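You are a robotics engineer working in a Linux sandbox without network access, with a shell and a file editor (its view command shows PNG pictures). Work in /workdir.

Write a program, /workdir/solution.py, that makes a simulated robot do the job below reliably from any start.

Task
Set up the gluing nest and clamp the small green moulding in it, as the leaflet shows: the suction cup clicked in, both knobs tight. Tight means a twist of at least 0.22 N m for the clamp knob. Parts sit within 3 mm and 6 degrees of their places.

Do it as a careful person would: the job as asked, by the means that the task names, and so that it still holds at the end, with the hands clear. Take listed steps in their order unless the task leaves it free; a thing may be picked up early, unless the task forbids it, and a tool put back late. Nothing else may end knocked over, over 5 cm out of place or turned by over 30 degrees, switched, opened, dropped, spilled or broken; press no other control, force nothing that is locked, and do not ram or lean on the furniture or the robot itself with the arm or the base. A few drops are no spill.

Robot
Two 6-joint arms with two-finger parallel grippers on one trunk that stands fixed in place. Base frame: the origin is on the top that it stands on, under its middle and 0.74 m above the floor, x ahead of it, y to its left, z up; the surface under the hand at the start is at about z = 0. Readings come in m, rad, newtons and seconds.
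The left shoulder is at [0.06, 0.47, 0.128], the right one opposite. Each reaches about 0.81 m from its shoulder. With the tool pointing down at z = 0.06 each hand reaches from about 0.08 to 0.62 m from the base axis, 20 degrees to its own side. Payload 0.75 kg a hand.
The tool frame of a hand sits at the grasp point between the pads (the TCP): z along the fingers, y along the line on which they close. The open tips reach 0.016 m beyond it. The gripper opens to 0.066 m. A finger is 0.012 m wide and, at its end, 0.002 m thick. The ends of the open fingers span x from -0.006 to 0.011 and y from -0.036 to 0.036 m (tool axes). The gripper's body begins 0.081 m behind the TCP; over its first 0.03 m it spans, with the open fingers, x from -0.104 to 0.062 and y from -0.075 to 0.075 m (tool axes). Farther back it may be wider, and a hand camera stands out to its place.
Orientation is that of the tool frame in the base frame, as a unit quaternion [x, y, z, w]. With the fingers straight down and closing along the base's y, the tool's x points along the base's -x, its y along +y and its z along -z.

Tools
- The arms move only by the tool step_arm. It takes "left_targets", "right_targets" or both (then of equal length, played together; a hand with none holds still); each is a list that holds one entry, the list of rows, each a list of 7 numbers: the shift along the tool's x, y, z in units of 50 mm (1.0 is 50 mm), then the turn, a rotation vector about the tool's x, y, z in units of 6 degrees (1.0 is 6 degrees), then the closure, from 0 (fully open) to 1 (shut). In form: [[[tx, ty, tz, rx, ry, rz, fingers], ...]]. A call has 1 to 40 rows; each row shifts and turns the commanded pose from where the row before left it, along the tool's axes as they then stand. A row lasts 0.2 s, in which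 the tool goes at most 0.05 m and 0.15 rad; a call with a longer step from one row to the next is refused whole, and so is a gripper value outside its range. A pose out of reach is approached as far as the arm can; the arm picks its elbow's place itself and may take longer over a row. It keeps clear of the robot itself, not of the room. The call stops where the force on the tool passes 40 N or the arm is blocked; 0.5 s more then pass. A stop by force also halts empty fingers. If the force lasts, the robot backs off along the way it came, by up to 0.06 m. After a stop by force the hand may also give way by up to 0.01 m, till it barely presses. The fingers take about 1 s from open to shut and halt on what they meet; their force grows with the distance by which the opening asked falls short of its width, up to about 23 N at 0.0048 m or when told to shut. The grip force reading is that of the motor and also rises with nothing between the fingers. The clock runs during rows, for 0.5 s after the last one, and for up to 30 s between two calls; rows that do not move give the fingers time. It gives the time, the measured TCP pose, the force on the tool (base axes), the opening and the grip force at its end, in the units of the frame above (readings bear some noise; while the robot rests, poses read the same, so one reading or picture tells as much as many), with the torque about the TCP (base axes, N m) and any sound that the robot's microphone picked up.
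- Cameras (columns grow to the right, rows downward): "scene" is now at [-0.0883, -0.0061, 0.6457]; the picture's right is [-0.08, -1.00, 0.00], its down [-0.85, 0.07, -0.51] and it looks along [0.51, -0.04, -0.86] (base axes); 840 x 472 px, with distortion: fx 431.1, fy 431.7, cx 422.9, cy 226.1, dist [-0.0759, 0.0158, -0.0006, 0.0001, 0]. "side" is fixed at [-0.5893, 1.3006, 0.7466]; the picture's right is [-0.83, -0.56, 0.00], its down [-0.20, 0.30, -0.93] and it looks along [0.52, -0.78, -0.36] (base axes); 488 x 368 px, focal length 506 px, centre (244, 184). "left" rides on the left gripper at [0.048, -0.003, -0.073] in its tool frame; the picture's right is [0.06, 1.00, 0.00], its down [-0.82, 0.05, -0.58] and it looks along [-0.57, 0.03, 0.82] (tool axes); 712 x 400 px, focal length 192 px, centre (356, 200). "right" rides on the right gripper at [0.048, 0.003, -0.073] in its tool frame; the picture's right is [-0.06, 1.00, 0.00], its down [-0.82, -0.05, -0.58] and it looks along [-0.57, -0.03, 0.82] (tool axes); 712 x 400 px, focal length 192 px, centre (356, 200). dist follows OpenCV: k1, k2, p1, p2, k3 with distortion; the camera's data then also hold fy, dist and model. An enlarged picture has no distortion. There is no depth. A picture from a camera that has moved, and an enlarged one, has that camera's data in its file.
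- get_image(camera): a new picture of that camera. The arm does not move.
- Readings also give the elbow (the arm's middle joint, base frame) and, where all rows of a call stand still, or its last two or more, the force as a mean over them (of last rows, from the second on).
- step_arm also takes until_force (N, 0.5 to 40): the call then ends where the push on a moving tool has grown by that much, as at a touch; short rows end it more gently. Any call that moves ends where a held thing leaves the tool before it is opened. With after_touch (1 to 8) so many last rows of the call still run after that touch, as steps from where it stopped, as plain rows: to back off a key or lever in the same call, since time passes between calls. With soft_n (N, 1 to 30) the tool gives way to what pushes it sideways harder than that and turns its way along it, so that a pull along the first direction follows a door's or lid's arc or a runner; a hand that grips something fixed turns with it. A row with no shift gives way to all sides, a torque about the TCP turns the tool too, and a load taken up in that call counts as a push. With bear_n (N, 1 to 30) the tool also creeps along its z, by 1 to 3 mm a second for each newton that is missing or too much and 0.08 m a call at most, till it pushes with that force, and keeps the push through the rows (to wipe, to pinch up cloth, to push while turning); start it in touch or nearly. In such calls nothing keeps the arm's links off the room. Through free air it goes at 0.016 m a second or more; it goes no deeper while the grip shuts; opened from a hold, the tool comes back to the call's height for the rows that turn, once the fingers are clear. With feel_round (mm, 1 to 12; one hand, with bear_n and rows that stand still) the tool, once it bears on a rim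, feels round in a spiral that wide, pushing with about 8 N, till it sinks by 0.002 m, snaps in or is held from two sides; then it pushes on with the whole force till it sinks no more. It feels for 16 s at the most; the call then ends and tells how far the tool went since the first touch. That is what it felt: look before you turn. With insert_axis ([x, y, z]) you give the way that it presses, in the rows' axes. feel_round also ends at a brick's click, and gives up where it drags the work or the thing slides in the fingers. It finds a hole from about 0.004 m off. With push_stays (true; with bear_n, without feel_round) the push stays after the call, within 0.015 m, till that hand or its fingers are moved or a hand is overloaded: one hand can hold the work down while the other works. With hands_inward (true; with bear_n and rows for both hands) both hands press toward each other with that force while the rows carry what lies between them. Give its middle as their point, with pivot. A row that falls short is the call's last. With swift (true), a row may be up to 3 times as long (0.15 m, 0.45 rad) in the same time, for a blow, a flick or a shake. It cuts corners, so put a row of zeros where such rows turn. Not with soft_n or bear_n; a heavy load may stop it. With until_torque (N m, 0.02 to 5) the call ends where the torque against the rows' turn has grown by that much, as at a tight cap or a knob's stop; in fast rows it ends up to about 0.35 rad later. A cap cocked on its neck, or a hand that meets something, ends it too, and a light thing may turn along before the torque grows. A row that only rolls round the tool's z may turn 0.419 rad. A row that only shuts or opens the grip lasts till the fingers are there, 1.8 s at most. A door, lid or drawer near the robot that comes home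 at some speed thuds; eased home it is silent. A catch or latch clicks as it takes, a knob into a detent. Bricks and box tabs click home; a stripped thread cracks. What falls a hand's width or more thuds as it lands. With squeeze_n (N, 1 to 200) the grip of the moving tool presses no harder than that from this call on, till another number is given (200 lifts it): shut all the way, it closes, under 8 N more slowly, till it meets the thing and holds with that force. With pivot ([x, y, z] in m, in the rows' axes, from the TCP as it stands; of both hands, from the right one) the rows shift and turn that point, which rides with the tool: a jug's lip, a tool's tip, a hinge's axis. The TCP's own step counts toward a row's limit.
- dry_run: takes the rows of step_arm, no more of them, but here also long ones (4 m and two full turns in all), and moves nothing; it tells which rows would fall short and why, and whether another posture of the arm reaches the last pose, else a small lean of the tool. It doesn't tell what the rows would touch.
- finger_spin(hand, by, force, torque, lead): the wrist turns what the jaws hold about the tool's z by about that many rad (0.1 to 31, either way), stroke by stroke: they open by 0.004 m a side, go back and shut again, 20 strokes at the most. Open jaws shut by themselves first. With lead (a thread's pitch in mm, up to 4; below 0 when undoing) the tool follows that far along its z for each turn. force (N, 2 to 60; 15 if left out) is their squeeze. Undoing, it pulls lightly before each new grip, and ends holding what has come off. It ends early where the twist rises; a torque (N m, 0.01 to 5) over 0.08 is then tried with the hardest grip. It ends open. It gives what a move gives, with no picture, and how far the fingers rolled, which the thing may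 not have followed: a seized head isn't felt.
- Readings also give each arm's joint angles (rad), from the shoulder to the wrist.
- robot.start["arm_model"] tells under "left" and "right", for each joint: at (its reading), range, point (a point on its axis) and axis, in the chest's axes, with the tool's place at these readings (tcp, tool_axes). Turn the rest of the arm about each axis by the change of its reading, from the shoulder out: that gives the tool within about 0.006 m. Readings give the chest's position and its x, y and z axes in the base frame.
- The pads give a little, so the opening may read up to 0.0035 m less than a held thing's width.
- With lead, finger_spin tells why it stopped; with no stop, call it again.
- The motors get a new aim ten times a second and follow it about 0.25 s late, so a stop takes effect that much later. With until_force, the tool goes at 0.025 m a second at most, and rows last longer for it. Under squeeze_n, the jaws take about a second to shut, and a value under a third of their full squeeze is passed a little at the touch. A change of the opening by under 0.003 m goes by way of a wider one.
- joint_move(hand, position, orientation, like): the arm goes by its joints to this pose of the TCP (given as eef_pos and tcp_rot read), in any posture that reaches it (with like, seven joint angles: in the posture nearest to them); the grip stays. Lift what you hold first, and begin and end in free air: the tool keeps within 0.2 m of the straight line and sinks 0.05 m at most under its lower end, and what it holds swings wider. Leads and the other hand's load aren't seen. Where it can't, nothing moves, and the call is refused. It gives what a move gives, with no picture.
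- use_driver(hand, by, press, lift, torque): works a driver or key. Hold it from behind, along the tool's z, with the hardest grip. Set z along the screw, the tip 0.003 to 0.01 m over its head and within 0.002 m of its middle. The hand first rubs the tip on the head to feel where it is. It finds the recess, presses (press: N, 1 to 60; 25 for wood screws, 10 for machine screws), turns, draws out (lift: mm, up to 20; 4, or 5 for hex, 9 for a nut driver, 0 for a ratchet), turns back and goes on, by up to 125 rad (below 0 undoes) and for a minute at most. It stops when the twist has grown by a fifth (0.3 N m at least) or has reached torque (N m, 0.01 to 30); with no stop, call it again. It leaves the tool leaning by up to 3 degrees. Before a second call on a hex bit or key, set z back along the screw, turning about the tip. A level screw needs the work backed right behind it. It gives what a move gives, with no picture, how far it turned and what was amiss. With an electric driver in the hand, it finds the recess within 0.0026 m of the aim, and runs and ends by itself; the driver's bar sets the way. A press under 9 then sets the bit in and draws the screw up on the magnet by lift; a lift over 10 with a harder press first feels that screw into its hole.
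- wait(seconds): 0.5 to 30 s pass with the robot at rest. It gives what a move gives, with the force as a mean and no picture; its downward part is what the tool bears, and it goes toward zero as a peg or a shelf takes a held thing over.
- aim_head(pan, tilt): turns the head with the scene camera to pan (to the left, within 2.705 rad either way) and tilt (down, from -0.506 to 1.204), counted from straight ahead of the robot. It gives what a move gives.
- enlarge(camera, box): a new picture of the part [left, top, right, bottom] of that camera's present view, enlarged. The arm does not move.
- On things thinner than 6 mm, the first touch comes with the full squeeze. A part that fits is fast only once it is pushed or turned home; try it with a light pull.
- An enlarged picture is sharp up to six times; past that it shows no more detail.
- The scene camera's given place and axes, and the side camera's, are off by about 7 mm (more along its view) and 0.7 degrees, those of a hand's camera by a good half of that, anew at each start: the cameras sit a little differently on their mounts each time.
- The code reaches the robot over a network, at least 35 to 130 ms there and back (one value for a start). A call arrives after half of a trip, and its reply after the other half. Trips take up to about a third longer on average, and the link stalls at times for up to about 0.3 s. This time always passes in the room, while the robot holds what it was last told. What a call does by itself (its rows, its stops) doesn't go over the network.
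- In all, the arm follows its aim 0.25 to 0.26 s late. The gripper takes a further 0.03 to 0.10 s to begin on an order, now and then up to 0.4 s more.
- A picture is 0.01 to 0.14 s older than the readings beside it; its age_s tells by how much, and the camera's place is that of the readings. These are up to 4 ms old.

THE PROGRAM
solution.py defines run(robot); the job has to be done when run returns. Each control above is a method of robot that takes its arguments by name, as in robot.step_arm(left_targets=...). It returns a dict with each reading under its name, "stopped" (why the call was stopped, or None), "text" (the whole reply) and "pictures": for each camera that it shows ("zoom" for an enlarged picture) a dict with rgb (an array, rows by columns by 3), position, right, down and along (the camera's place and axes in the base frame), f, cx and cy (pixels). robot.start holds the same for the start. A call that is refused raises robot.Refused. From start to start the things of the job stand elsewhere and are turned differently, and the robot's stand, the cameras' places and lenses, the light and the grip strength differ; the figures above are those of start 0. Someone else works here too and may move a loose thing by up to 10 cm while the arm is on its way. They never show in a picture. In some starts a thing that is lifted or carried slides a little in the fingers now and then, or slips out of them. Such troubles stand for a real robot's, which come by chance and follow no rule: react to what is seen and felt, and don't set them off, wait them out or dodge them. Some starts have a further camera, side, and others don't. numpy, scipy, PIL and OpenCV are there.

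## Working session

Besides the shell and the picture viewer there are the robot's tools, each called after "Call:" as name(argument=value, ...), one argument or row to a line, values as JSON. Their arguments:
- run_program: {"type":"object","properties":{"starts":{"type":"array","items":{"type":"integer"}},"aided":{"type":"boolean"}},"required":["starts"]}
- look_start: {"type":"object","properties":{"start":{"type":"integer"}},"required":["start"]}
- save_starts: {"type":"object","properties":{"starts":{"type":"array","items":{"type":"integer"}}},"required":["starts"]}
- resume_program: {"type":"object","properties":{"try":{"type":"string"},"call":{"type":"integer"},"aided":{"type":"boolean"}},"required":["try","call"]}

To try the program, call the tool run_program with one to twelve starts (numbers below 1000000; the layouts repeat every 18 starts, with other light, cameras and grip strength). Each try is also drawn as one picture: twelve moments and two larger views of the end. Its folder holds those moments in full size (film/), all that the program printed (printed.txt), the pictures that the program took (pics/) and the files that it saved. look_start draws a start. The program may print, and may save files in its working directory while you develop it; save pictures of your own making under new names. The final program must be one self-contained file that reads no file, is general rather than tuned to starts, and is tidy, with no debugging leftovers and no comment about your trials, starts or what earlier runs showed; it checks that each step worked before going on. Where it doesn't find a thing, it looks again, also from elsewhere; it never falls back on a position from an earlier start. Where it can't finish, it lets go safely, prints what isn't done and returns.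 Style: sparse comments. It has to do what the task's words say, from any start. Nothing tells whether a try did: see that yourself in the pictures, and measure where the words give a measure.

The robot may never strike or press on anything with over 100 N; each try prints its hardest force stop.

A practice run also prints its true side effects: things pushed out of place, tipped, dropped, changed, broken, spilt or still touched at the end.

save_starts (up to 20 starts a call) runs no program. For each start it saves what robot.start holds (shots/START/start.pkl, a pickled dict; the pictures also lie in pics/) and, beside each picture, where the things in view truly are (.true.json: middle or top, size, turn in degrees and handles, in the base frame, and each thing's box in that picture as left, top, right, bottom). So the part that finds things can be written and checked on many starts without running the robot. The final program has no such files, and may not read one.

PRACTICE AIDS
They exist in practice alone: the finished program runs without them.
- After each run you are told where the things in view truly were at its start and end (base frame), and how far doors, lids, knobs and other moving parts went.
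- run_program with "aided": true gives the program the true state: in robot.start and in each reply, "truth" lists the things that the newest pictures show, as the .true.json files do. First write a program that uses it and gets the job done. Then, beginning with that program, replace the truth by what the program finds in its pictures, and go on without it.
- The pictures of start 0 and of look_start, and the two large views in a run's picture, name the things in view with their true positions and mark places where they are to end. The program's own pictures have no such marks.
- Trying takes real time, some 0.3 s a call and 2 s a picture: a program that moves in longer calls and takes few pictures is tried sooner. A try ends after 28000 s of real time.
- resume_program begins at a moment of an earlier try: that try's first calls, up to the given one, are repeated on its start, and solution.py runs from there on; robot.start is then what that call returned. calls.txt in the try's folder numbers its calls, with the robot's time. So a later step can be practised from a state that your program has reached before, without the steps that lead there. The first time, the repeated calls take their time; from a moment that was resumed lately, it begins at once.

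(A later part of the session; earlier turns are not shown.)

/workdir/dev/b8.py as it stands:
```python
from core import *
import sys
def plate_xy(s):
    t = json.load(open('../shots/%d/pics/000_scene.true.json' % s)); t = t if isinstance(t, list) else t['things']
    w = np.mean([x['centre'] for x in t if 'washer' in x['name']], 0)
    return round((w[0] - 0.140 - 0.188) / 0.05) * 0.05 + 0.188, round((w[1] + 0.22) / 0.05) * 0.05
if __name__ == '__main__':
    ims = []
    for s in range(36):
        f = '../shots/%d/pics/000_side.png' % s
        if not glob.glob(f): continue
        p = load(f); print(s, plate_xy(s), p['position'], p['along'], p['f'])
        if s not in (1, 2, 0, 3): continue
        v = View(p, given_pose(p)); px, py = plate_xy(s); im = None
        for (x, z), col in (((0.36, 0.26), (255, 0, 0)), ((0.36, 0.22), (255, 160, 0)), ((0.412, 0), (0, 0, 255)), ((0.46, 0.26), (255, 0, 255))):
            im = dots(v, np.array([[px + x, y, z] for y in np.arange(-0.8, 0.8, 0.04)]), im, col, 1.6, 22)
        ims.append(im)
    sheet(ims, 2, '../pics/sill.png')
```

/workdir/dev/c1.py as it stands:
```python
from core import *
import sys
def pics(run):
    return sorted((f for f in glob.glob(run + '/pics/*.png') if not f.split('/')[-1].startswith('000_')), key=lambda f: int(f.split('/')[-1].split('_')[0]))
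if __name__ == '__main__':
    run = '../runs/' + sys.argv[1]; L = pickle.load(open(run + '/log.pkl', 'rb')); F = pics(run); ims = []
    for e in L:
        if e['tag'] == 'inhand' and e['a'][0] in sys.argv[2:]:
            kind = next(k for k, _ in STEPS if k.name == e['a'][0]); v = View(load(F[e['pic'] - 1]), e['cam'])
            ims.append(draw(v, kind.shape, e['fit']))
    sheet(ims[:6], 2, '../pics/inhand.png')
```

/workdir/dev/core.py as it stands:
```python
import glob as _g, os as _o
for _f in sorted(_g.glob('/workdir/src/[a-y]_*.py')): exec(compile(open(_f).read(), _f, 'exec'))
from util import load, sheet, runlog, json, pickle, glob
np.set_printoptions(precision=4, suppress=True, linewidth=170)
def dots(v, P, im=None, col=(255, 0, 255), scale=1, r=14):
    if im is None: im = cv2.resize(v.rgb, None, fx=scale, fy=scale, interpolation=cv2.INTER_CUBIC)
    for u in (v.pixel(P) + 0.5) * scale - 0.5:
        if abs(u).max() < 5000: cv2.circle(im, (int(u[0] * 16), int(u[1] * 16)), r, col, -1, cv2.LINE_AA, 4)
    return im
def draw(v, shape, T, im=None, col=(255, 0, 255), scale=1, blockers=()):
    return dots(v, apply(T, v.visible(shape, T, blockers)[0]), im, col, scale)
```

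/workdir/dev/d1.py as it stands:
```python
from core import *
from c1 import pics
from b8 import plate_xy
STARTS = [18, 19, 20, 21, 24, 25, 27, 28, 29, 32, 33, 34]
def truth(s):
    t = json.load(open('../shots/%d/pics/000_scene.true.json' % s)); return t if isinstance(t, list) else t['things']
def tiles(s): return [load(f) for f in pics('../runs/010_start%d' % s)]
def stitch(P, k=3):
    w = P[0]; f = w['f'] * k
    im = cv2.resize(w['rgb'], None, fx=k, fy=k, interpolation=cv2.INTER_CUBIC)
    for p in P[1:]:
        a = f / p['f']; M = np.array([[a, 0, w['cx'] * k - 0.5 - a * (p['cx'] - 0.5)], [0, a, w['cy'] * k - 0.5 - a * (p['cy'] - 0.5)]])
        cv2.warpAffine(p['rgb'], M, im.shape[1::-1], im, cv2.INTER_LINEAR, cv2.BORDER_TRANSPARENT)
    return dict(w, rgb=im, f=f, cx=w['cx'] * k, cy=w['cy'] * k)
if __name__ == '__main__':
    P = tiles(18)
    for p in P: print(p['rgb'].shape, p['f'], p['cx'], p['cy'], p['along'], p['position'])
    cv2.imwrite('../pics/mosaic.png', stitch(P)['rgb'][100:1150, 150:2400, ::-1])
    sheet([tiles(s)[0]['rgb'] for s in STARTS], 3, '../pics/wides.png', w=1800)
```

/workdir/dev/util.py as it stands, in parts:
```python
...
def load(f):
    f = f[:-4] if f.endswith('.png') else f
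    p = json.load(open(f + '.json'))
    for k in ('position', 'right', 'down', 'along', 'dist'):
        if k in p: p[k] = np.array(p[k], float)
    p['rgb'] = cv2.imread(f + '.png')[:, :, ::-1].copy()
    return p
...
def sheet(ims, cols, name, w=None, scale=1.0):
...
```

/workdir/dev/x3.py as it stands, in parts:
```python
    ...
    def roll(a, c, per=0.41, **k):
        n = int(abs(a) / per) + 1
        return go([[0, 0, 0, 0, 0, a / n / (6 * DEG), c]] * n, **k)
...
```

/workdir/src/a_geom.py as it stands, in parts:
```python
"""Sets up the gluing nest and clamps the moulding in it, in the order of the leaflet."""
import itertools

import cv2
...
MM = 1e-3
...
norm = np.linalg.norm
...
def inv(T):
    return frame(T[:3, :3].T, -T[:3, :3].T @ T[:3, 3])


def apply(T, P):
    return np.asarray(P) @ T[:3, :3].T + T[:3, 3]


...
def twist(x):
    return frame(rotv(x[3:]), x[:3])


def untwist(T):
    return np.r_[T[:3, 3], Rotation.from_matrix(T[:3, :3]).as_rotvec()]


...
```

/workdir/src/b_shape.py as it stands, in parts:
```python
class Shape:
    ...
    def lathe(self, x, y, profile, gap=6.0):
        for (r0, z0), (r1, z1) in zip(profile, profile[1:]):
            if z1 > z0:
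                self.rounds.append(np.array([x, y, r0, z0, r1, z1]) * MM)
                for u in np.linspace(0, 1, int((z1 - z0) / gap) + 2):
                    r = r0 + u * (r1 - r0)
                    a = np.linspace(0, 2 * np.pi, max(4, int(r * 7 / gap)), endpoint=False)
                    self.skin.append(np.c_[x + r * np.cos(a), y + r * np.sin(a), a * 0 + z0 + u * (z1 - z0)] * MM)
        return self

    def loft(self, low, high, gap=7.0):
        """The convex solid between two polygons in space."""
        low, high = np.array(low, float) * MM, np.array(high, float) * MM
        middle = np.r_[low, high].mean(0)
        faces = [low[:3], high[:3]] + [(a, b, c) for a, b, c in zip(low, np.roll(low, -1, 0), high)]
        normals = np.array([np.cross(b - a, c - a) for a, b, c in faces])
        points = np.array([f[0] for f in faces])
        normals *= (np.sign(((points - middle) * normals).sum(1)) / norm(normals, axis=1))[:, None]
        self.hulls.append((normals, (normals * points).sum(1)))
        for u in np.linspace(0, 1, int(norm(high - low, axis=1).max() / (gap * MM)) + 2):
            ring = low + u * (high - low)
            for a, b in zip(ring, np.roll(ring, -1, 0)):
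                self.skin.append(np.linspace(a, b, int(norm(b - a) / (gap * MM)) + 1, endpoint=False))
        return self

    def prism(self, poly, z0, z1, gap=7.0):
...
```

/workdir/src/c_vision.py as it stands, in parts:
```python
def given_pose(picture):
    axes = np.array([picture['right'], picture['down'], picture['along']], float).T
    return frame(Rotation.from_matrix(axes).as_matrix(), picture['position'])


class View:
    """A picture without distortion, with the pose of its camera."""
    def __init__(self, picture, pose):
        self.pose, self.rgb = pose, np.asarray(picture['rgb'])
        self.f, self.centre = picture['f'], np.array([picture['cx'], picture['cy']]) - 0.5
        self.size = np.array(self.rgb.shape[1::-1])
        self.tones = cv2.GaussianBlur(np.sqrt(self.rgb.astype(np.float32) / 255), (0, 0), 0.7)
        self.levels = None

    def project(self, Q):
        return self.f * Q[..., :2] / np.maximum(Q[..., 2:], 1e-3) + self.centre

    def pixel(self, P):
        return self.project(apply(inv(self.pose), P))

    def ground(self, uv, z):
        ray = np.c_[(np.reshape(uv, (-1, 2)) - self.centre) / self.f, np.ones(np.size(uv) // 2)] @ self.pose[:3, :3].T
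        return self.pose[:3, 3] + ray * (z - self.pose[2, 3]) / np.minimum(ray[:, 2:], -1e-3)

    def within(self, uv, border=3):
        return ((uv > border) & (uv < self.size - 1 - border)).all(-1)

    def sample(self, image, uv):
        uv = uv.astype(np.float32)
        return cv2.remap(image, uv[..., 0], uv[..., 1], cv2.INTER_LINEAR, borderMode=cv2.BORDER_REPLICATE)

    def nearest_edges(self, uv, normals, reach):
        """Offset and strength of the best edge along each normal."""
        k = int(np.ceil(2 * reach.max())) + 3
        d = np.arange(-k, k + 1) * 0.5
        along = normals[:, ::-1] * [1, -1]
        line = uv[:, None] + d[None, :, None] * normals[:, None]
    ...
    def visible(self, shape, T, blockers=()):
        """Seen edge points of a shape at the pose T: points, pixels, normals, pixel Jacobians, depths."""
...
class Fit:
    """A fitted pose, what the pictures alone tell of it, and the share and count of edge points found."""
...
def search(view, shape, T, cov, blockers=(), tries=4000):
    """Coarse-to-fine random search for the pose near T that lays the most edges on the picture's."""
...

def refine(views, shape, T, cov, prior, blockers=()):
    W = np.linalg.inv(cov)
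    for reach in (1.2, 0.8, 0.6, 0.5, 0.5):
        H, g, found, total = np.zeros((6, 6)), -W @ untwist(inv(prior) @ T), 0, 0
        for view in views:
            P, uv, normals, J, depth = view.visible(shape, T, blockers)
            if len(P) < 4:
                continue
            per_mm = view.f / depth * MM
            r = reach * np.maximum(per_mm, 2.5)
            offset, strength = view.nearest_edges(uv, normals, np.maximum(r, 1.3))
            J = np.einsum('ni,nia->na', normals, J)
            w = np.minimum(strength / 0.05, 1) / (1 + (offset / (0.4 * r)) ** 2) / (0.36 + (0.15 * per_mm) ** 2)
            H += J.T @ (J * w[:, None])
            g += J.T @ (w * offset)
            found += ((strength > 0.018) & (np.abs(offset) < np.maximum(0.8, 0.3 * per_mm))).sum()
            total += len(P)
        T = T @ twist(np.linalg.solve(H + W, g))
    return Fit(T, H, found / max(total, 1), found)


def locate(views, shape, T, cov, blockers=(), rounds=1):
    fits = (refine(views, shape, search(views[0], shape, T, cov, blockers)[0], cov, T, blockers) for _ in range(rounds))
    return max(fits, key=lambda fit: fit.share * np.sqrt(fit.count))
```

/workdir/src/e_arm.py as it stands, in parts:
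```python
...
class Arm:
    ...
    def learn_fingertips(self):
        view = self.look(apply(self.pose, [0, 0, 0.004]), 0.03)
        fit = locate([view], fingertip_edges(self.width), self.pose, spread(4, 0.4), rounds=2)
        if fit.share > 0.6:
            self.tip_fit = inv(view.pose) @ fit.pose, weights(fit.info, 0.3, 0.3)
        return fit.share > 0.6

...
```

View /workdir/pics/pins.png

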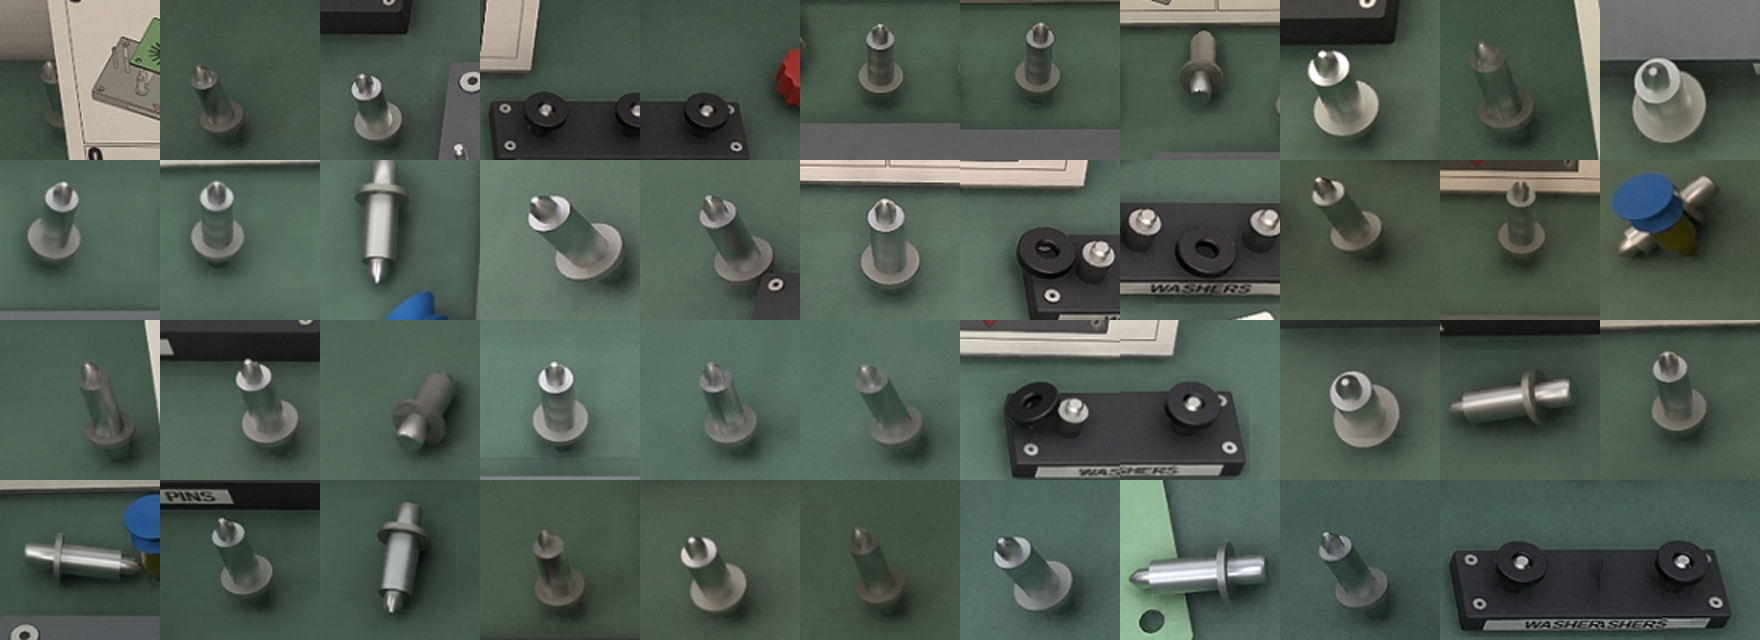

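```bash
cd /workdir && python3 - <<'E'
s=open('src/b_shape.py').read()
s=s.replace("""                self.rounds.append(np.array([x, y, r0, z0, r1, z1]) * MM)
                for u in np.linspace(0, 1, int((z1 - z0) / gap) + 2):
                    r = r0 + u * (r1 - r0)
                    a = np.linspace(0, 2 * np.pi, max(4, int(r * 7 / gap)), endpoint=False)
                    self.skin.append(np.c_[x + r * np.cos(a), y + r * np.sin(a), a * 0 + z0 + u * (z1 - z0)] * MM)
""","""                self.rounds.append(np.array([x, y, r0, z0, r1, z1]) * MM)
                rings = []
                for u in np.linspace(0, 1, int((z1 - z0) / gap) + 2):
                    r = r0 + u * (r1 - r0)
                    a = np.linspace(0, 2 * np.pi, max(4, int(r * 7 / gap)), endpoint=False)
                    rings.append(np.c_[x + r * np.cos(a), y + r * np.sin(a), a * 0 + z0 + u * (z1 - z0)] * MM)
                self.skin.append(np.vstack(rings))
""")
s=s.replace("""        for u in np.linspace(0, 1, int(norm(high - low, axis=1).max() / (gap * MM)) + 2):
            ring = low + u * (high - low)
            for a, b in zip(ring, np.roll(ring, -1, 0)):
                self.skin.append(np.linspace(a, b, int(norm(b - a) / (gap * MM)) + 1, endpoint=False))
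        return self
""","""        rings = np.linspace(low, high, int(norm(high - low, axis=1).max() / (gap * MM)) + 2)
        self.skin.append(np.vstack([np.linspace(a, b, int(norm(b - a) / (gap * MM)) + 1, endpoint=False)
                                    for ring in rings for a, b in zip(ring, np.roll(ring, -1, 0))]))
        return self
""")
open('src/b_shape.py','w').write(s)

s=open('src/c_vision.py').read()
s=s.replace("""        self.tones = cv2.GaussianBlur(np.sqrt(self.rgb.astype(np.float32) / 255), (0, 0), 0.7)
        self.levels = None
""","""        self.levels = None

    @functools.cached_property
    def tones(self):
        return cv2.GaussianBlur(np.sqrt(self.rgb.astype(np.float32) / 255), (0, 0), 0.7)

    def crop(self, centre, radius):
        Q = apply(inv(self.pose), centre)
        half = max(self.f * radius * norm(Q) / max(Q[2], 0.03) ** 2, 40)
        middle = np.clip(self.project(Q), 0, self.size)
        (left, top), (right, bottom) = np.maximum(middle - half, 0).astype(int), (middle + half).astype(int)
        cx, cy = self.centre + 0.5 - [left, top]
        return View({'rgb': self.rgb[top:bottom, left:right], 'f': self.f, 'cx': cx, 'cy': cy}, self.pose)

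    def blot(self, mask, shape, T, margin):
        \"\"\"Clears the pixels that a shape covers.\"\"\"
        for solid in shape.skin:
            Q = apply(inv(self.pose) @ T, solid)
            Q = Q[Q[:, 2] > 0.01]
            if len(Q):
                outline = cv2.convexHull(np.rint(self.project(Q)).astype(np.int32))
                cv2.fillPoly(mask, [outline], 0)
                cv2.polylines(mask, [outline], True, 0, int(2 * margin * self.f / Q[:, 2].mean()) + 1)
""")
s=s.replace("""def locate(views, shape, T, cov, blockers=(), rounds=1):
    fits = (refine(views, shape, search(views[0], shape, T, cov, blockers)[0], cov, T, blockers) for _ in range(rounds))
    return max(fits, key=lambda fit: fit.share * np.sqrt(fit.count))
""","""def locate(view, shape, T, cov, blockers=(), rounds=1):
    fits = (refine(view, shape, search(view, shape, T, cov, blockers)[0], cov, T, blockers) for _ in range(rounds))
    return max(fits, key=lambda fit: fit.share * np.sqrt(fit.count))
""")
a=s.index("def refine("); b=s.index("def locate(")
s=s[:a]+'''def refine(view, shape, T, cov, prior, blockers=()):
    W, fit = np.linalg.inv(cov), Fit(T, np.zeros((6, 6)), 0.0, 0)
    for reach in (1.2, 0.8, 0.6, 0.5, 0.5):
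        P, uv, normals, J, depth = view.visible(shape, T, blockers)
        if len(P) < 8:
            break
        per_mm = view.f / depth * MM
        r = reach * np.maximum(per_mm, 2.5)
        offset, strength = view.nearest_edges(uv, normals, np.maximum(r, 1.3))
        J = np.einsum('ni,nia->na', normals, J)
        w = np.minimum(strength / 0.05, 1) / (1 + (offset / (0.4 * r)) ** 2) / (0.36 + (0.15 * per_mm) ** 2)
        H = J.T @ (J * w[:, None])
        T = T @ twist(np.linalg.solve(H + W, J.T @ (w * offset) - W @ untwist(inv(prior) @ T)))
        found = (strength > 0.018) & (np.abs(offset) < np.maximum(0.8, 0.3 * per_mm))
        fit = Fit(T, H, found.mean(), found.sum())
    return fit


'''+s[b:]
open('src/c_vision.py','w').write(s)
s=open('src/a_geom.py').read().replace("import itertools\n","import functools\nimport itertools\n"); open('src/a_geom.py','w').write(s)
s=open('src/e_arm.py').read().replace("locate([view],","locate(view,"); open('src/e_arm.py','w').write(s)
E
cd dev && cat > d4.py <<'E'
from d1 import *
STEP = 2 * MM
GRID = np.stack(np.meshgrid(np.arange(-0.1, 0.85, STEP), np.arange(-0.7, 0.7, STEP), indexing='ij'), -1)
ims = []
for s in (18, 25, 28):
    v = stitch(tiles(s)); v = View(v, given_pose(v))
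    Q = apply(inv(v.pose), np.dstack([GRID, np.full(GRID.shape[:2], 0.012)])); uv = v.project(Q)
    im = v.sample(cv2.GaussianBlur(v.rgb, (0, 0), 1), uv); t = np.log(im.astype(np.float32) + 6)
    mid = t[75:300, 150:550].reshape(-1, 3); ref = np.median(mid, 0); d = mid - ref
    ref = np.median(mid[np.abs(d - d[:, 1:2]).max(1) < 0.08], 0); t -= ref
    red, light, blue = t[..., 0] - t[..., 1], t[..., 1], t[..., 2] - t[..., 1]
    print(s, ref)
    c = np.clip(np.dstack([128 + red * 400, 128 + light * 120, 128 + blue * 400]), 0, 255).astype(np.uint8)
    ims += [im[::-1, ::-1], c[::-1, ::-1]]
sheet(ims, 2, '../pics/ortho.png')
E
python3 d4.py
```

```text
18 [4.4773 4.654  4.5218]
25 [4.4998 4.6444 4.4308]
28 [4.6728 4.8978 4.7875]
```

View /workdir/pics/ortho.png

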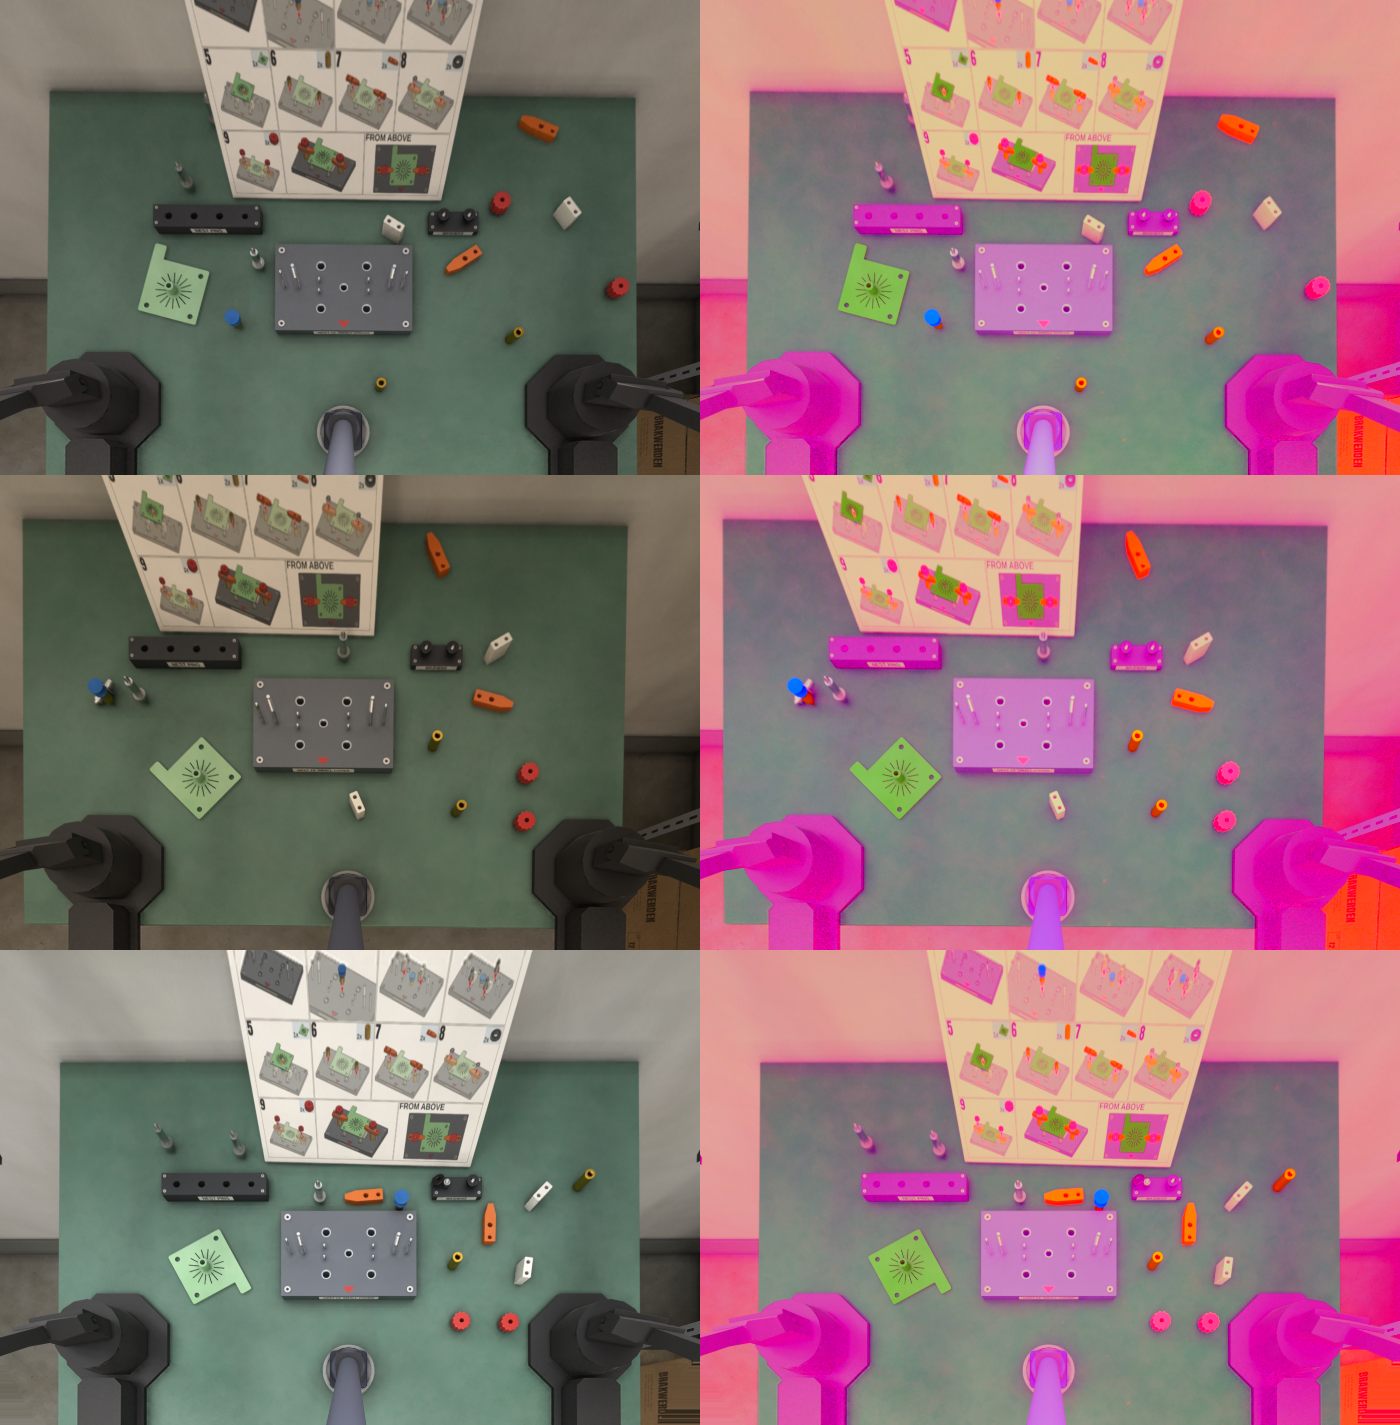

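```bash
cd /workdir/dev && python3 - <<'E'
from d1 import *
for s in (18, 24):
    st = pickle.load(open('../shots/%d/start.pkl' % s, 'rb'))['pictures']['scene']; print(st['f'], st['cx'], st['cy'], st.get('dist'))
    P = tiles(s); w = P[0]
    for p in P[:5]:
        c = (np.array(p['rgb'].shape[1::-1]) / 2 - [p['cx'], p['cy']]) / p['f'] * w['f'] + [w['cx'], w['cy']]
        print(p['rgb'].shape, round(p['f'], 1), round(p['cx'], 1), round(p['cy'], 1), 'centre in wide', c)
for s in range(36):
    st = pickle.load(open('../shots/%d/start.pkl' % s, 'rb'))['pictures']
    print(s, [(k[0:2], p['rgb'].shape[1], round(p['f']), 'D' * ('dist' in p)) for k, p in st.items()], end='; ' if s % 2 == 0 else '\n')
E
```

```text
331.1 422.9 226.1 [-0.0759  0.0158 -0.0006  0.0001  0.    ]
(475, 840, 3) 300.8 422.9 226.6 centre in wide [420.  237.5]
(475, 840, 3) 868.5 1220.2 543.1 centre in wide [145.7553 120.7572]
(475, 840, 3) 958.3 428.9 558.1 centre in wide [420.1064 125.9671]
(475, 840, 3) 871.1 -365.8 543.9 centre in wide [694.245  120.7969]
(475, 840, 3) 868.3 1220.1 93.5 centre in wide [145.7261 276.4851]
426.8 422.9 226.1 [-0.0759  0.0158 -0.0006  0.0001  0.    ]
(475, 840, 3) 392.6 423.2 226.4 centre in wide [420.  237.5]
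(475, 840, 3) 1147.2 1227.4 545.7 centre in wide [146.8879 120.9264]
(475, 840, 3) 1253.1 428.7 558.6 centre in wide [420.4743 125.7984]
(475, 840, 3) 1152.0 -373.1 546.5 centre in wide [693.4874 121.0932]
(475, 840, 3) 1153.3 1229.4 92.6 centre in wide [147.6685 275.7261]
0 [('sc', 840, 431, 'D'), ('ri', 712, 192, ''), ('le', 712, 192, ''), ('si', 488, 506, '')]; 1 [('sc', 840, 340, 'D'), ('ri', 712, 192, ''), ('le', 712, 192, ''), ('si', 488, 403, '')]
2 [('sc', 840, 442, 'D'), ('ri', 712, 192, ''), ('le', 712, 192, ''), ('si', 488, 450, '')]; 3 [('sc', 840, 415, 'D'), ('ri', 712, 192, ''), ('le', 712, 192, ''), ('si', 488, 339, '')]
4 [('sc', 840, 430, 'D'), ('ri', 712, 192, ''), ('le', 712, 192, ''), ('si', 488, 397, '')]; 5 [('sc', 840, 337, 'D'), ('ri', 712, 192, ''), ('le', 712, 192, ''), ('si', 488, 506, '')]
6 [('sc', 840, 390, 'D'), ('ri', 712, 192, ''), ('le', 712, 192, ''), ('si', 488, 506, '')]; 7 [('sc', 840, 353, 'D'), ('ri', 712, 192, ''), ('le', 712, 192, ''), ('si', 488, 404, '')]
8 [('sc', 840, 353, 'D'), ('ri', 712, 192, ''), ('le', 712, 192, ''), ('si', 488, 506, '')]; 9 [('sc', 840, 365, 'D'), ('ri', 712, 192, ''), ('le', 712, 192, ''), ('si', 488, 441, '')]
10 [('sc', 840, 364, 'D'), ('ri', 712, 192, ''), ('le', 712, 192, ''), ('si', 488, 498, '')]; 11 [('sc', 840, 382, 'D'), ('ri', 712, 192, ''), ('le', 712, 192, ''), ('si', 488, 453, '')]
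12 [('sc', 840, 436, 'D'), ('ri', 712, 192, ''), ('le', 712, 192, ''), ('si', 488, 506, '')]; 13 [('sc', 840, 376, 'D'), ('ri', 712, 192, ''), ('le', 712, 192, ''), ('si', 488, 506, '')]
14 [('sc', 840, 362, 'D'), ('ri', 712, 192, ''), ('le', 712, 192, ''), ('si', 488, 405, '')]; 15 [('sc', 840, 375, 'D'), ('ri', 712, 192, ''), ('le', 712, 192, ''), ('si', 488, 455, '')]
16 [('sc', 840, 418, 'D'), ('ri', 712, 192, ''), ('le', 712, 192, ''), ('si', 488, 506, '')]; 17 [('sc', 840, 342, 'D'), ('ri', 712, 192, ''), ('le', 712, 192, ''), ('si', 488, 440, '')]
18 [('sc', 840, 331, 'D'), ('ri', 712, 192, ''), ('le', 712, 192, ''), ('si', 488, 424, '')]; 19 [('sc', 840, 351, 'D'), ('ri', 712, 192, ''), ('le', 712, 192, ''), ('si', 488, 401, '')]
20 [('sc', 840, 427, 'D'), ('ri', 712, 192, ''), ('le', 712, 192, ''), ('si', 488, 441, '')]; 21 [('sc', 840, 386, 'D'), ('ri', 712, 192, ''), ('le', 712, 192, ''), ('si', 488, 376, '')]
22 [('sc', 840, 432, 'D'), ('ri', 712, 192, ''), ('le', 712, 192, ''), ('si', 488, 506, '')]; 23 [('sc', 840, 405, 'D'), ('ri', 712, 192, ''), ('le', 712, 192, ''), ('si', 488, 475, '')]
24 [('sc', 840, 427, 'D'), ('ri', 712, 192, ''), ('le', 712, 192, ''), ('si', 488, 451, '')]; 25 [('sc', 840, 357, 'D'), ('ri', 712, 192, ''), ('le', 712, 192, ''), ('si', 488, 412, '')]
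26 [('sc', 840, 426, 'D'), ('ri', 712, 192, ''), ('le', 712, 192, ''), ('si', 488, 465, '')]; 27 [('sc', 840, 415, 'D'), ('ri', 712, 192, ''), ('le', 712, 192, ''), ('si', 488, 424, '')]
28 [('sc', 840, 401, 'D'), ('ri', 712, 192, ''), ('le', 712, 192, ''), ('si', 488, 483, '')]; 29 [('sc', 840, 390, 'D'), ('ri', 712, 192, ''), ('le', 712, 192, ''), ('si', 488, 438, '')]
30 [('sc', 840, 411, 'D'), ('ri', 712, 192, ''), ('le', 712, 192, ''), ('si', 488, 506, '')]; 31 [('sc', 840, 368, 'D'), ('ri', 712, 192, ''), ('le', 712, 192, ''), ('si', 488, 506, '')]
32 [('sc', 840, 376, 'D'), ('ri', 712, 192, ''), ('le', 712, 192, ''), ('si', 488, 506, '')]; 33 [('sc', 840, 374, 'D'), ('ri', 712, 192, ''), ('le', 712, 192, ''), ('si', 488, 447, '')]
34 [('sc', 840, 374, 'D'), ('ri', 712, 192, ''), ('le', 712, 192, ''), ('si', 488, 506, '')]; 35 [('sc', 840, 374, 'D'), ('ri', 712, 192, ''), ('le', 712, 192, ''), ('si', 488, 462, '')]
```

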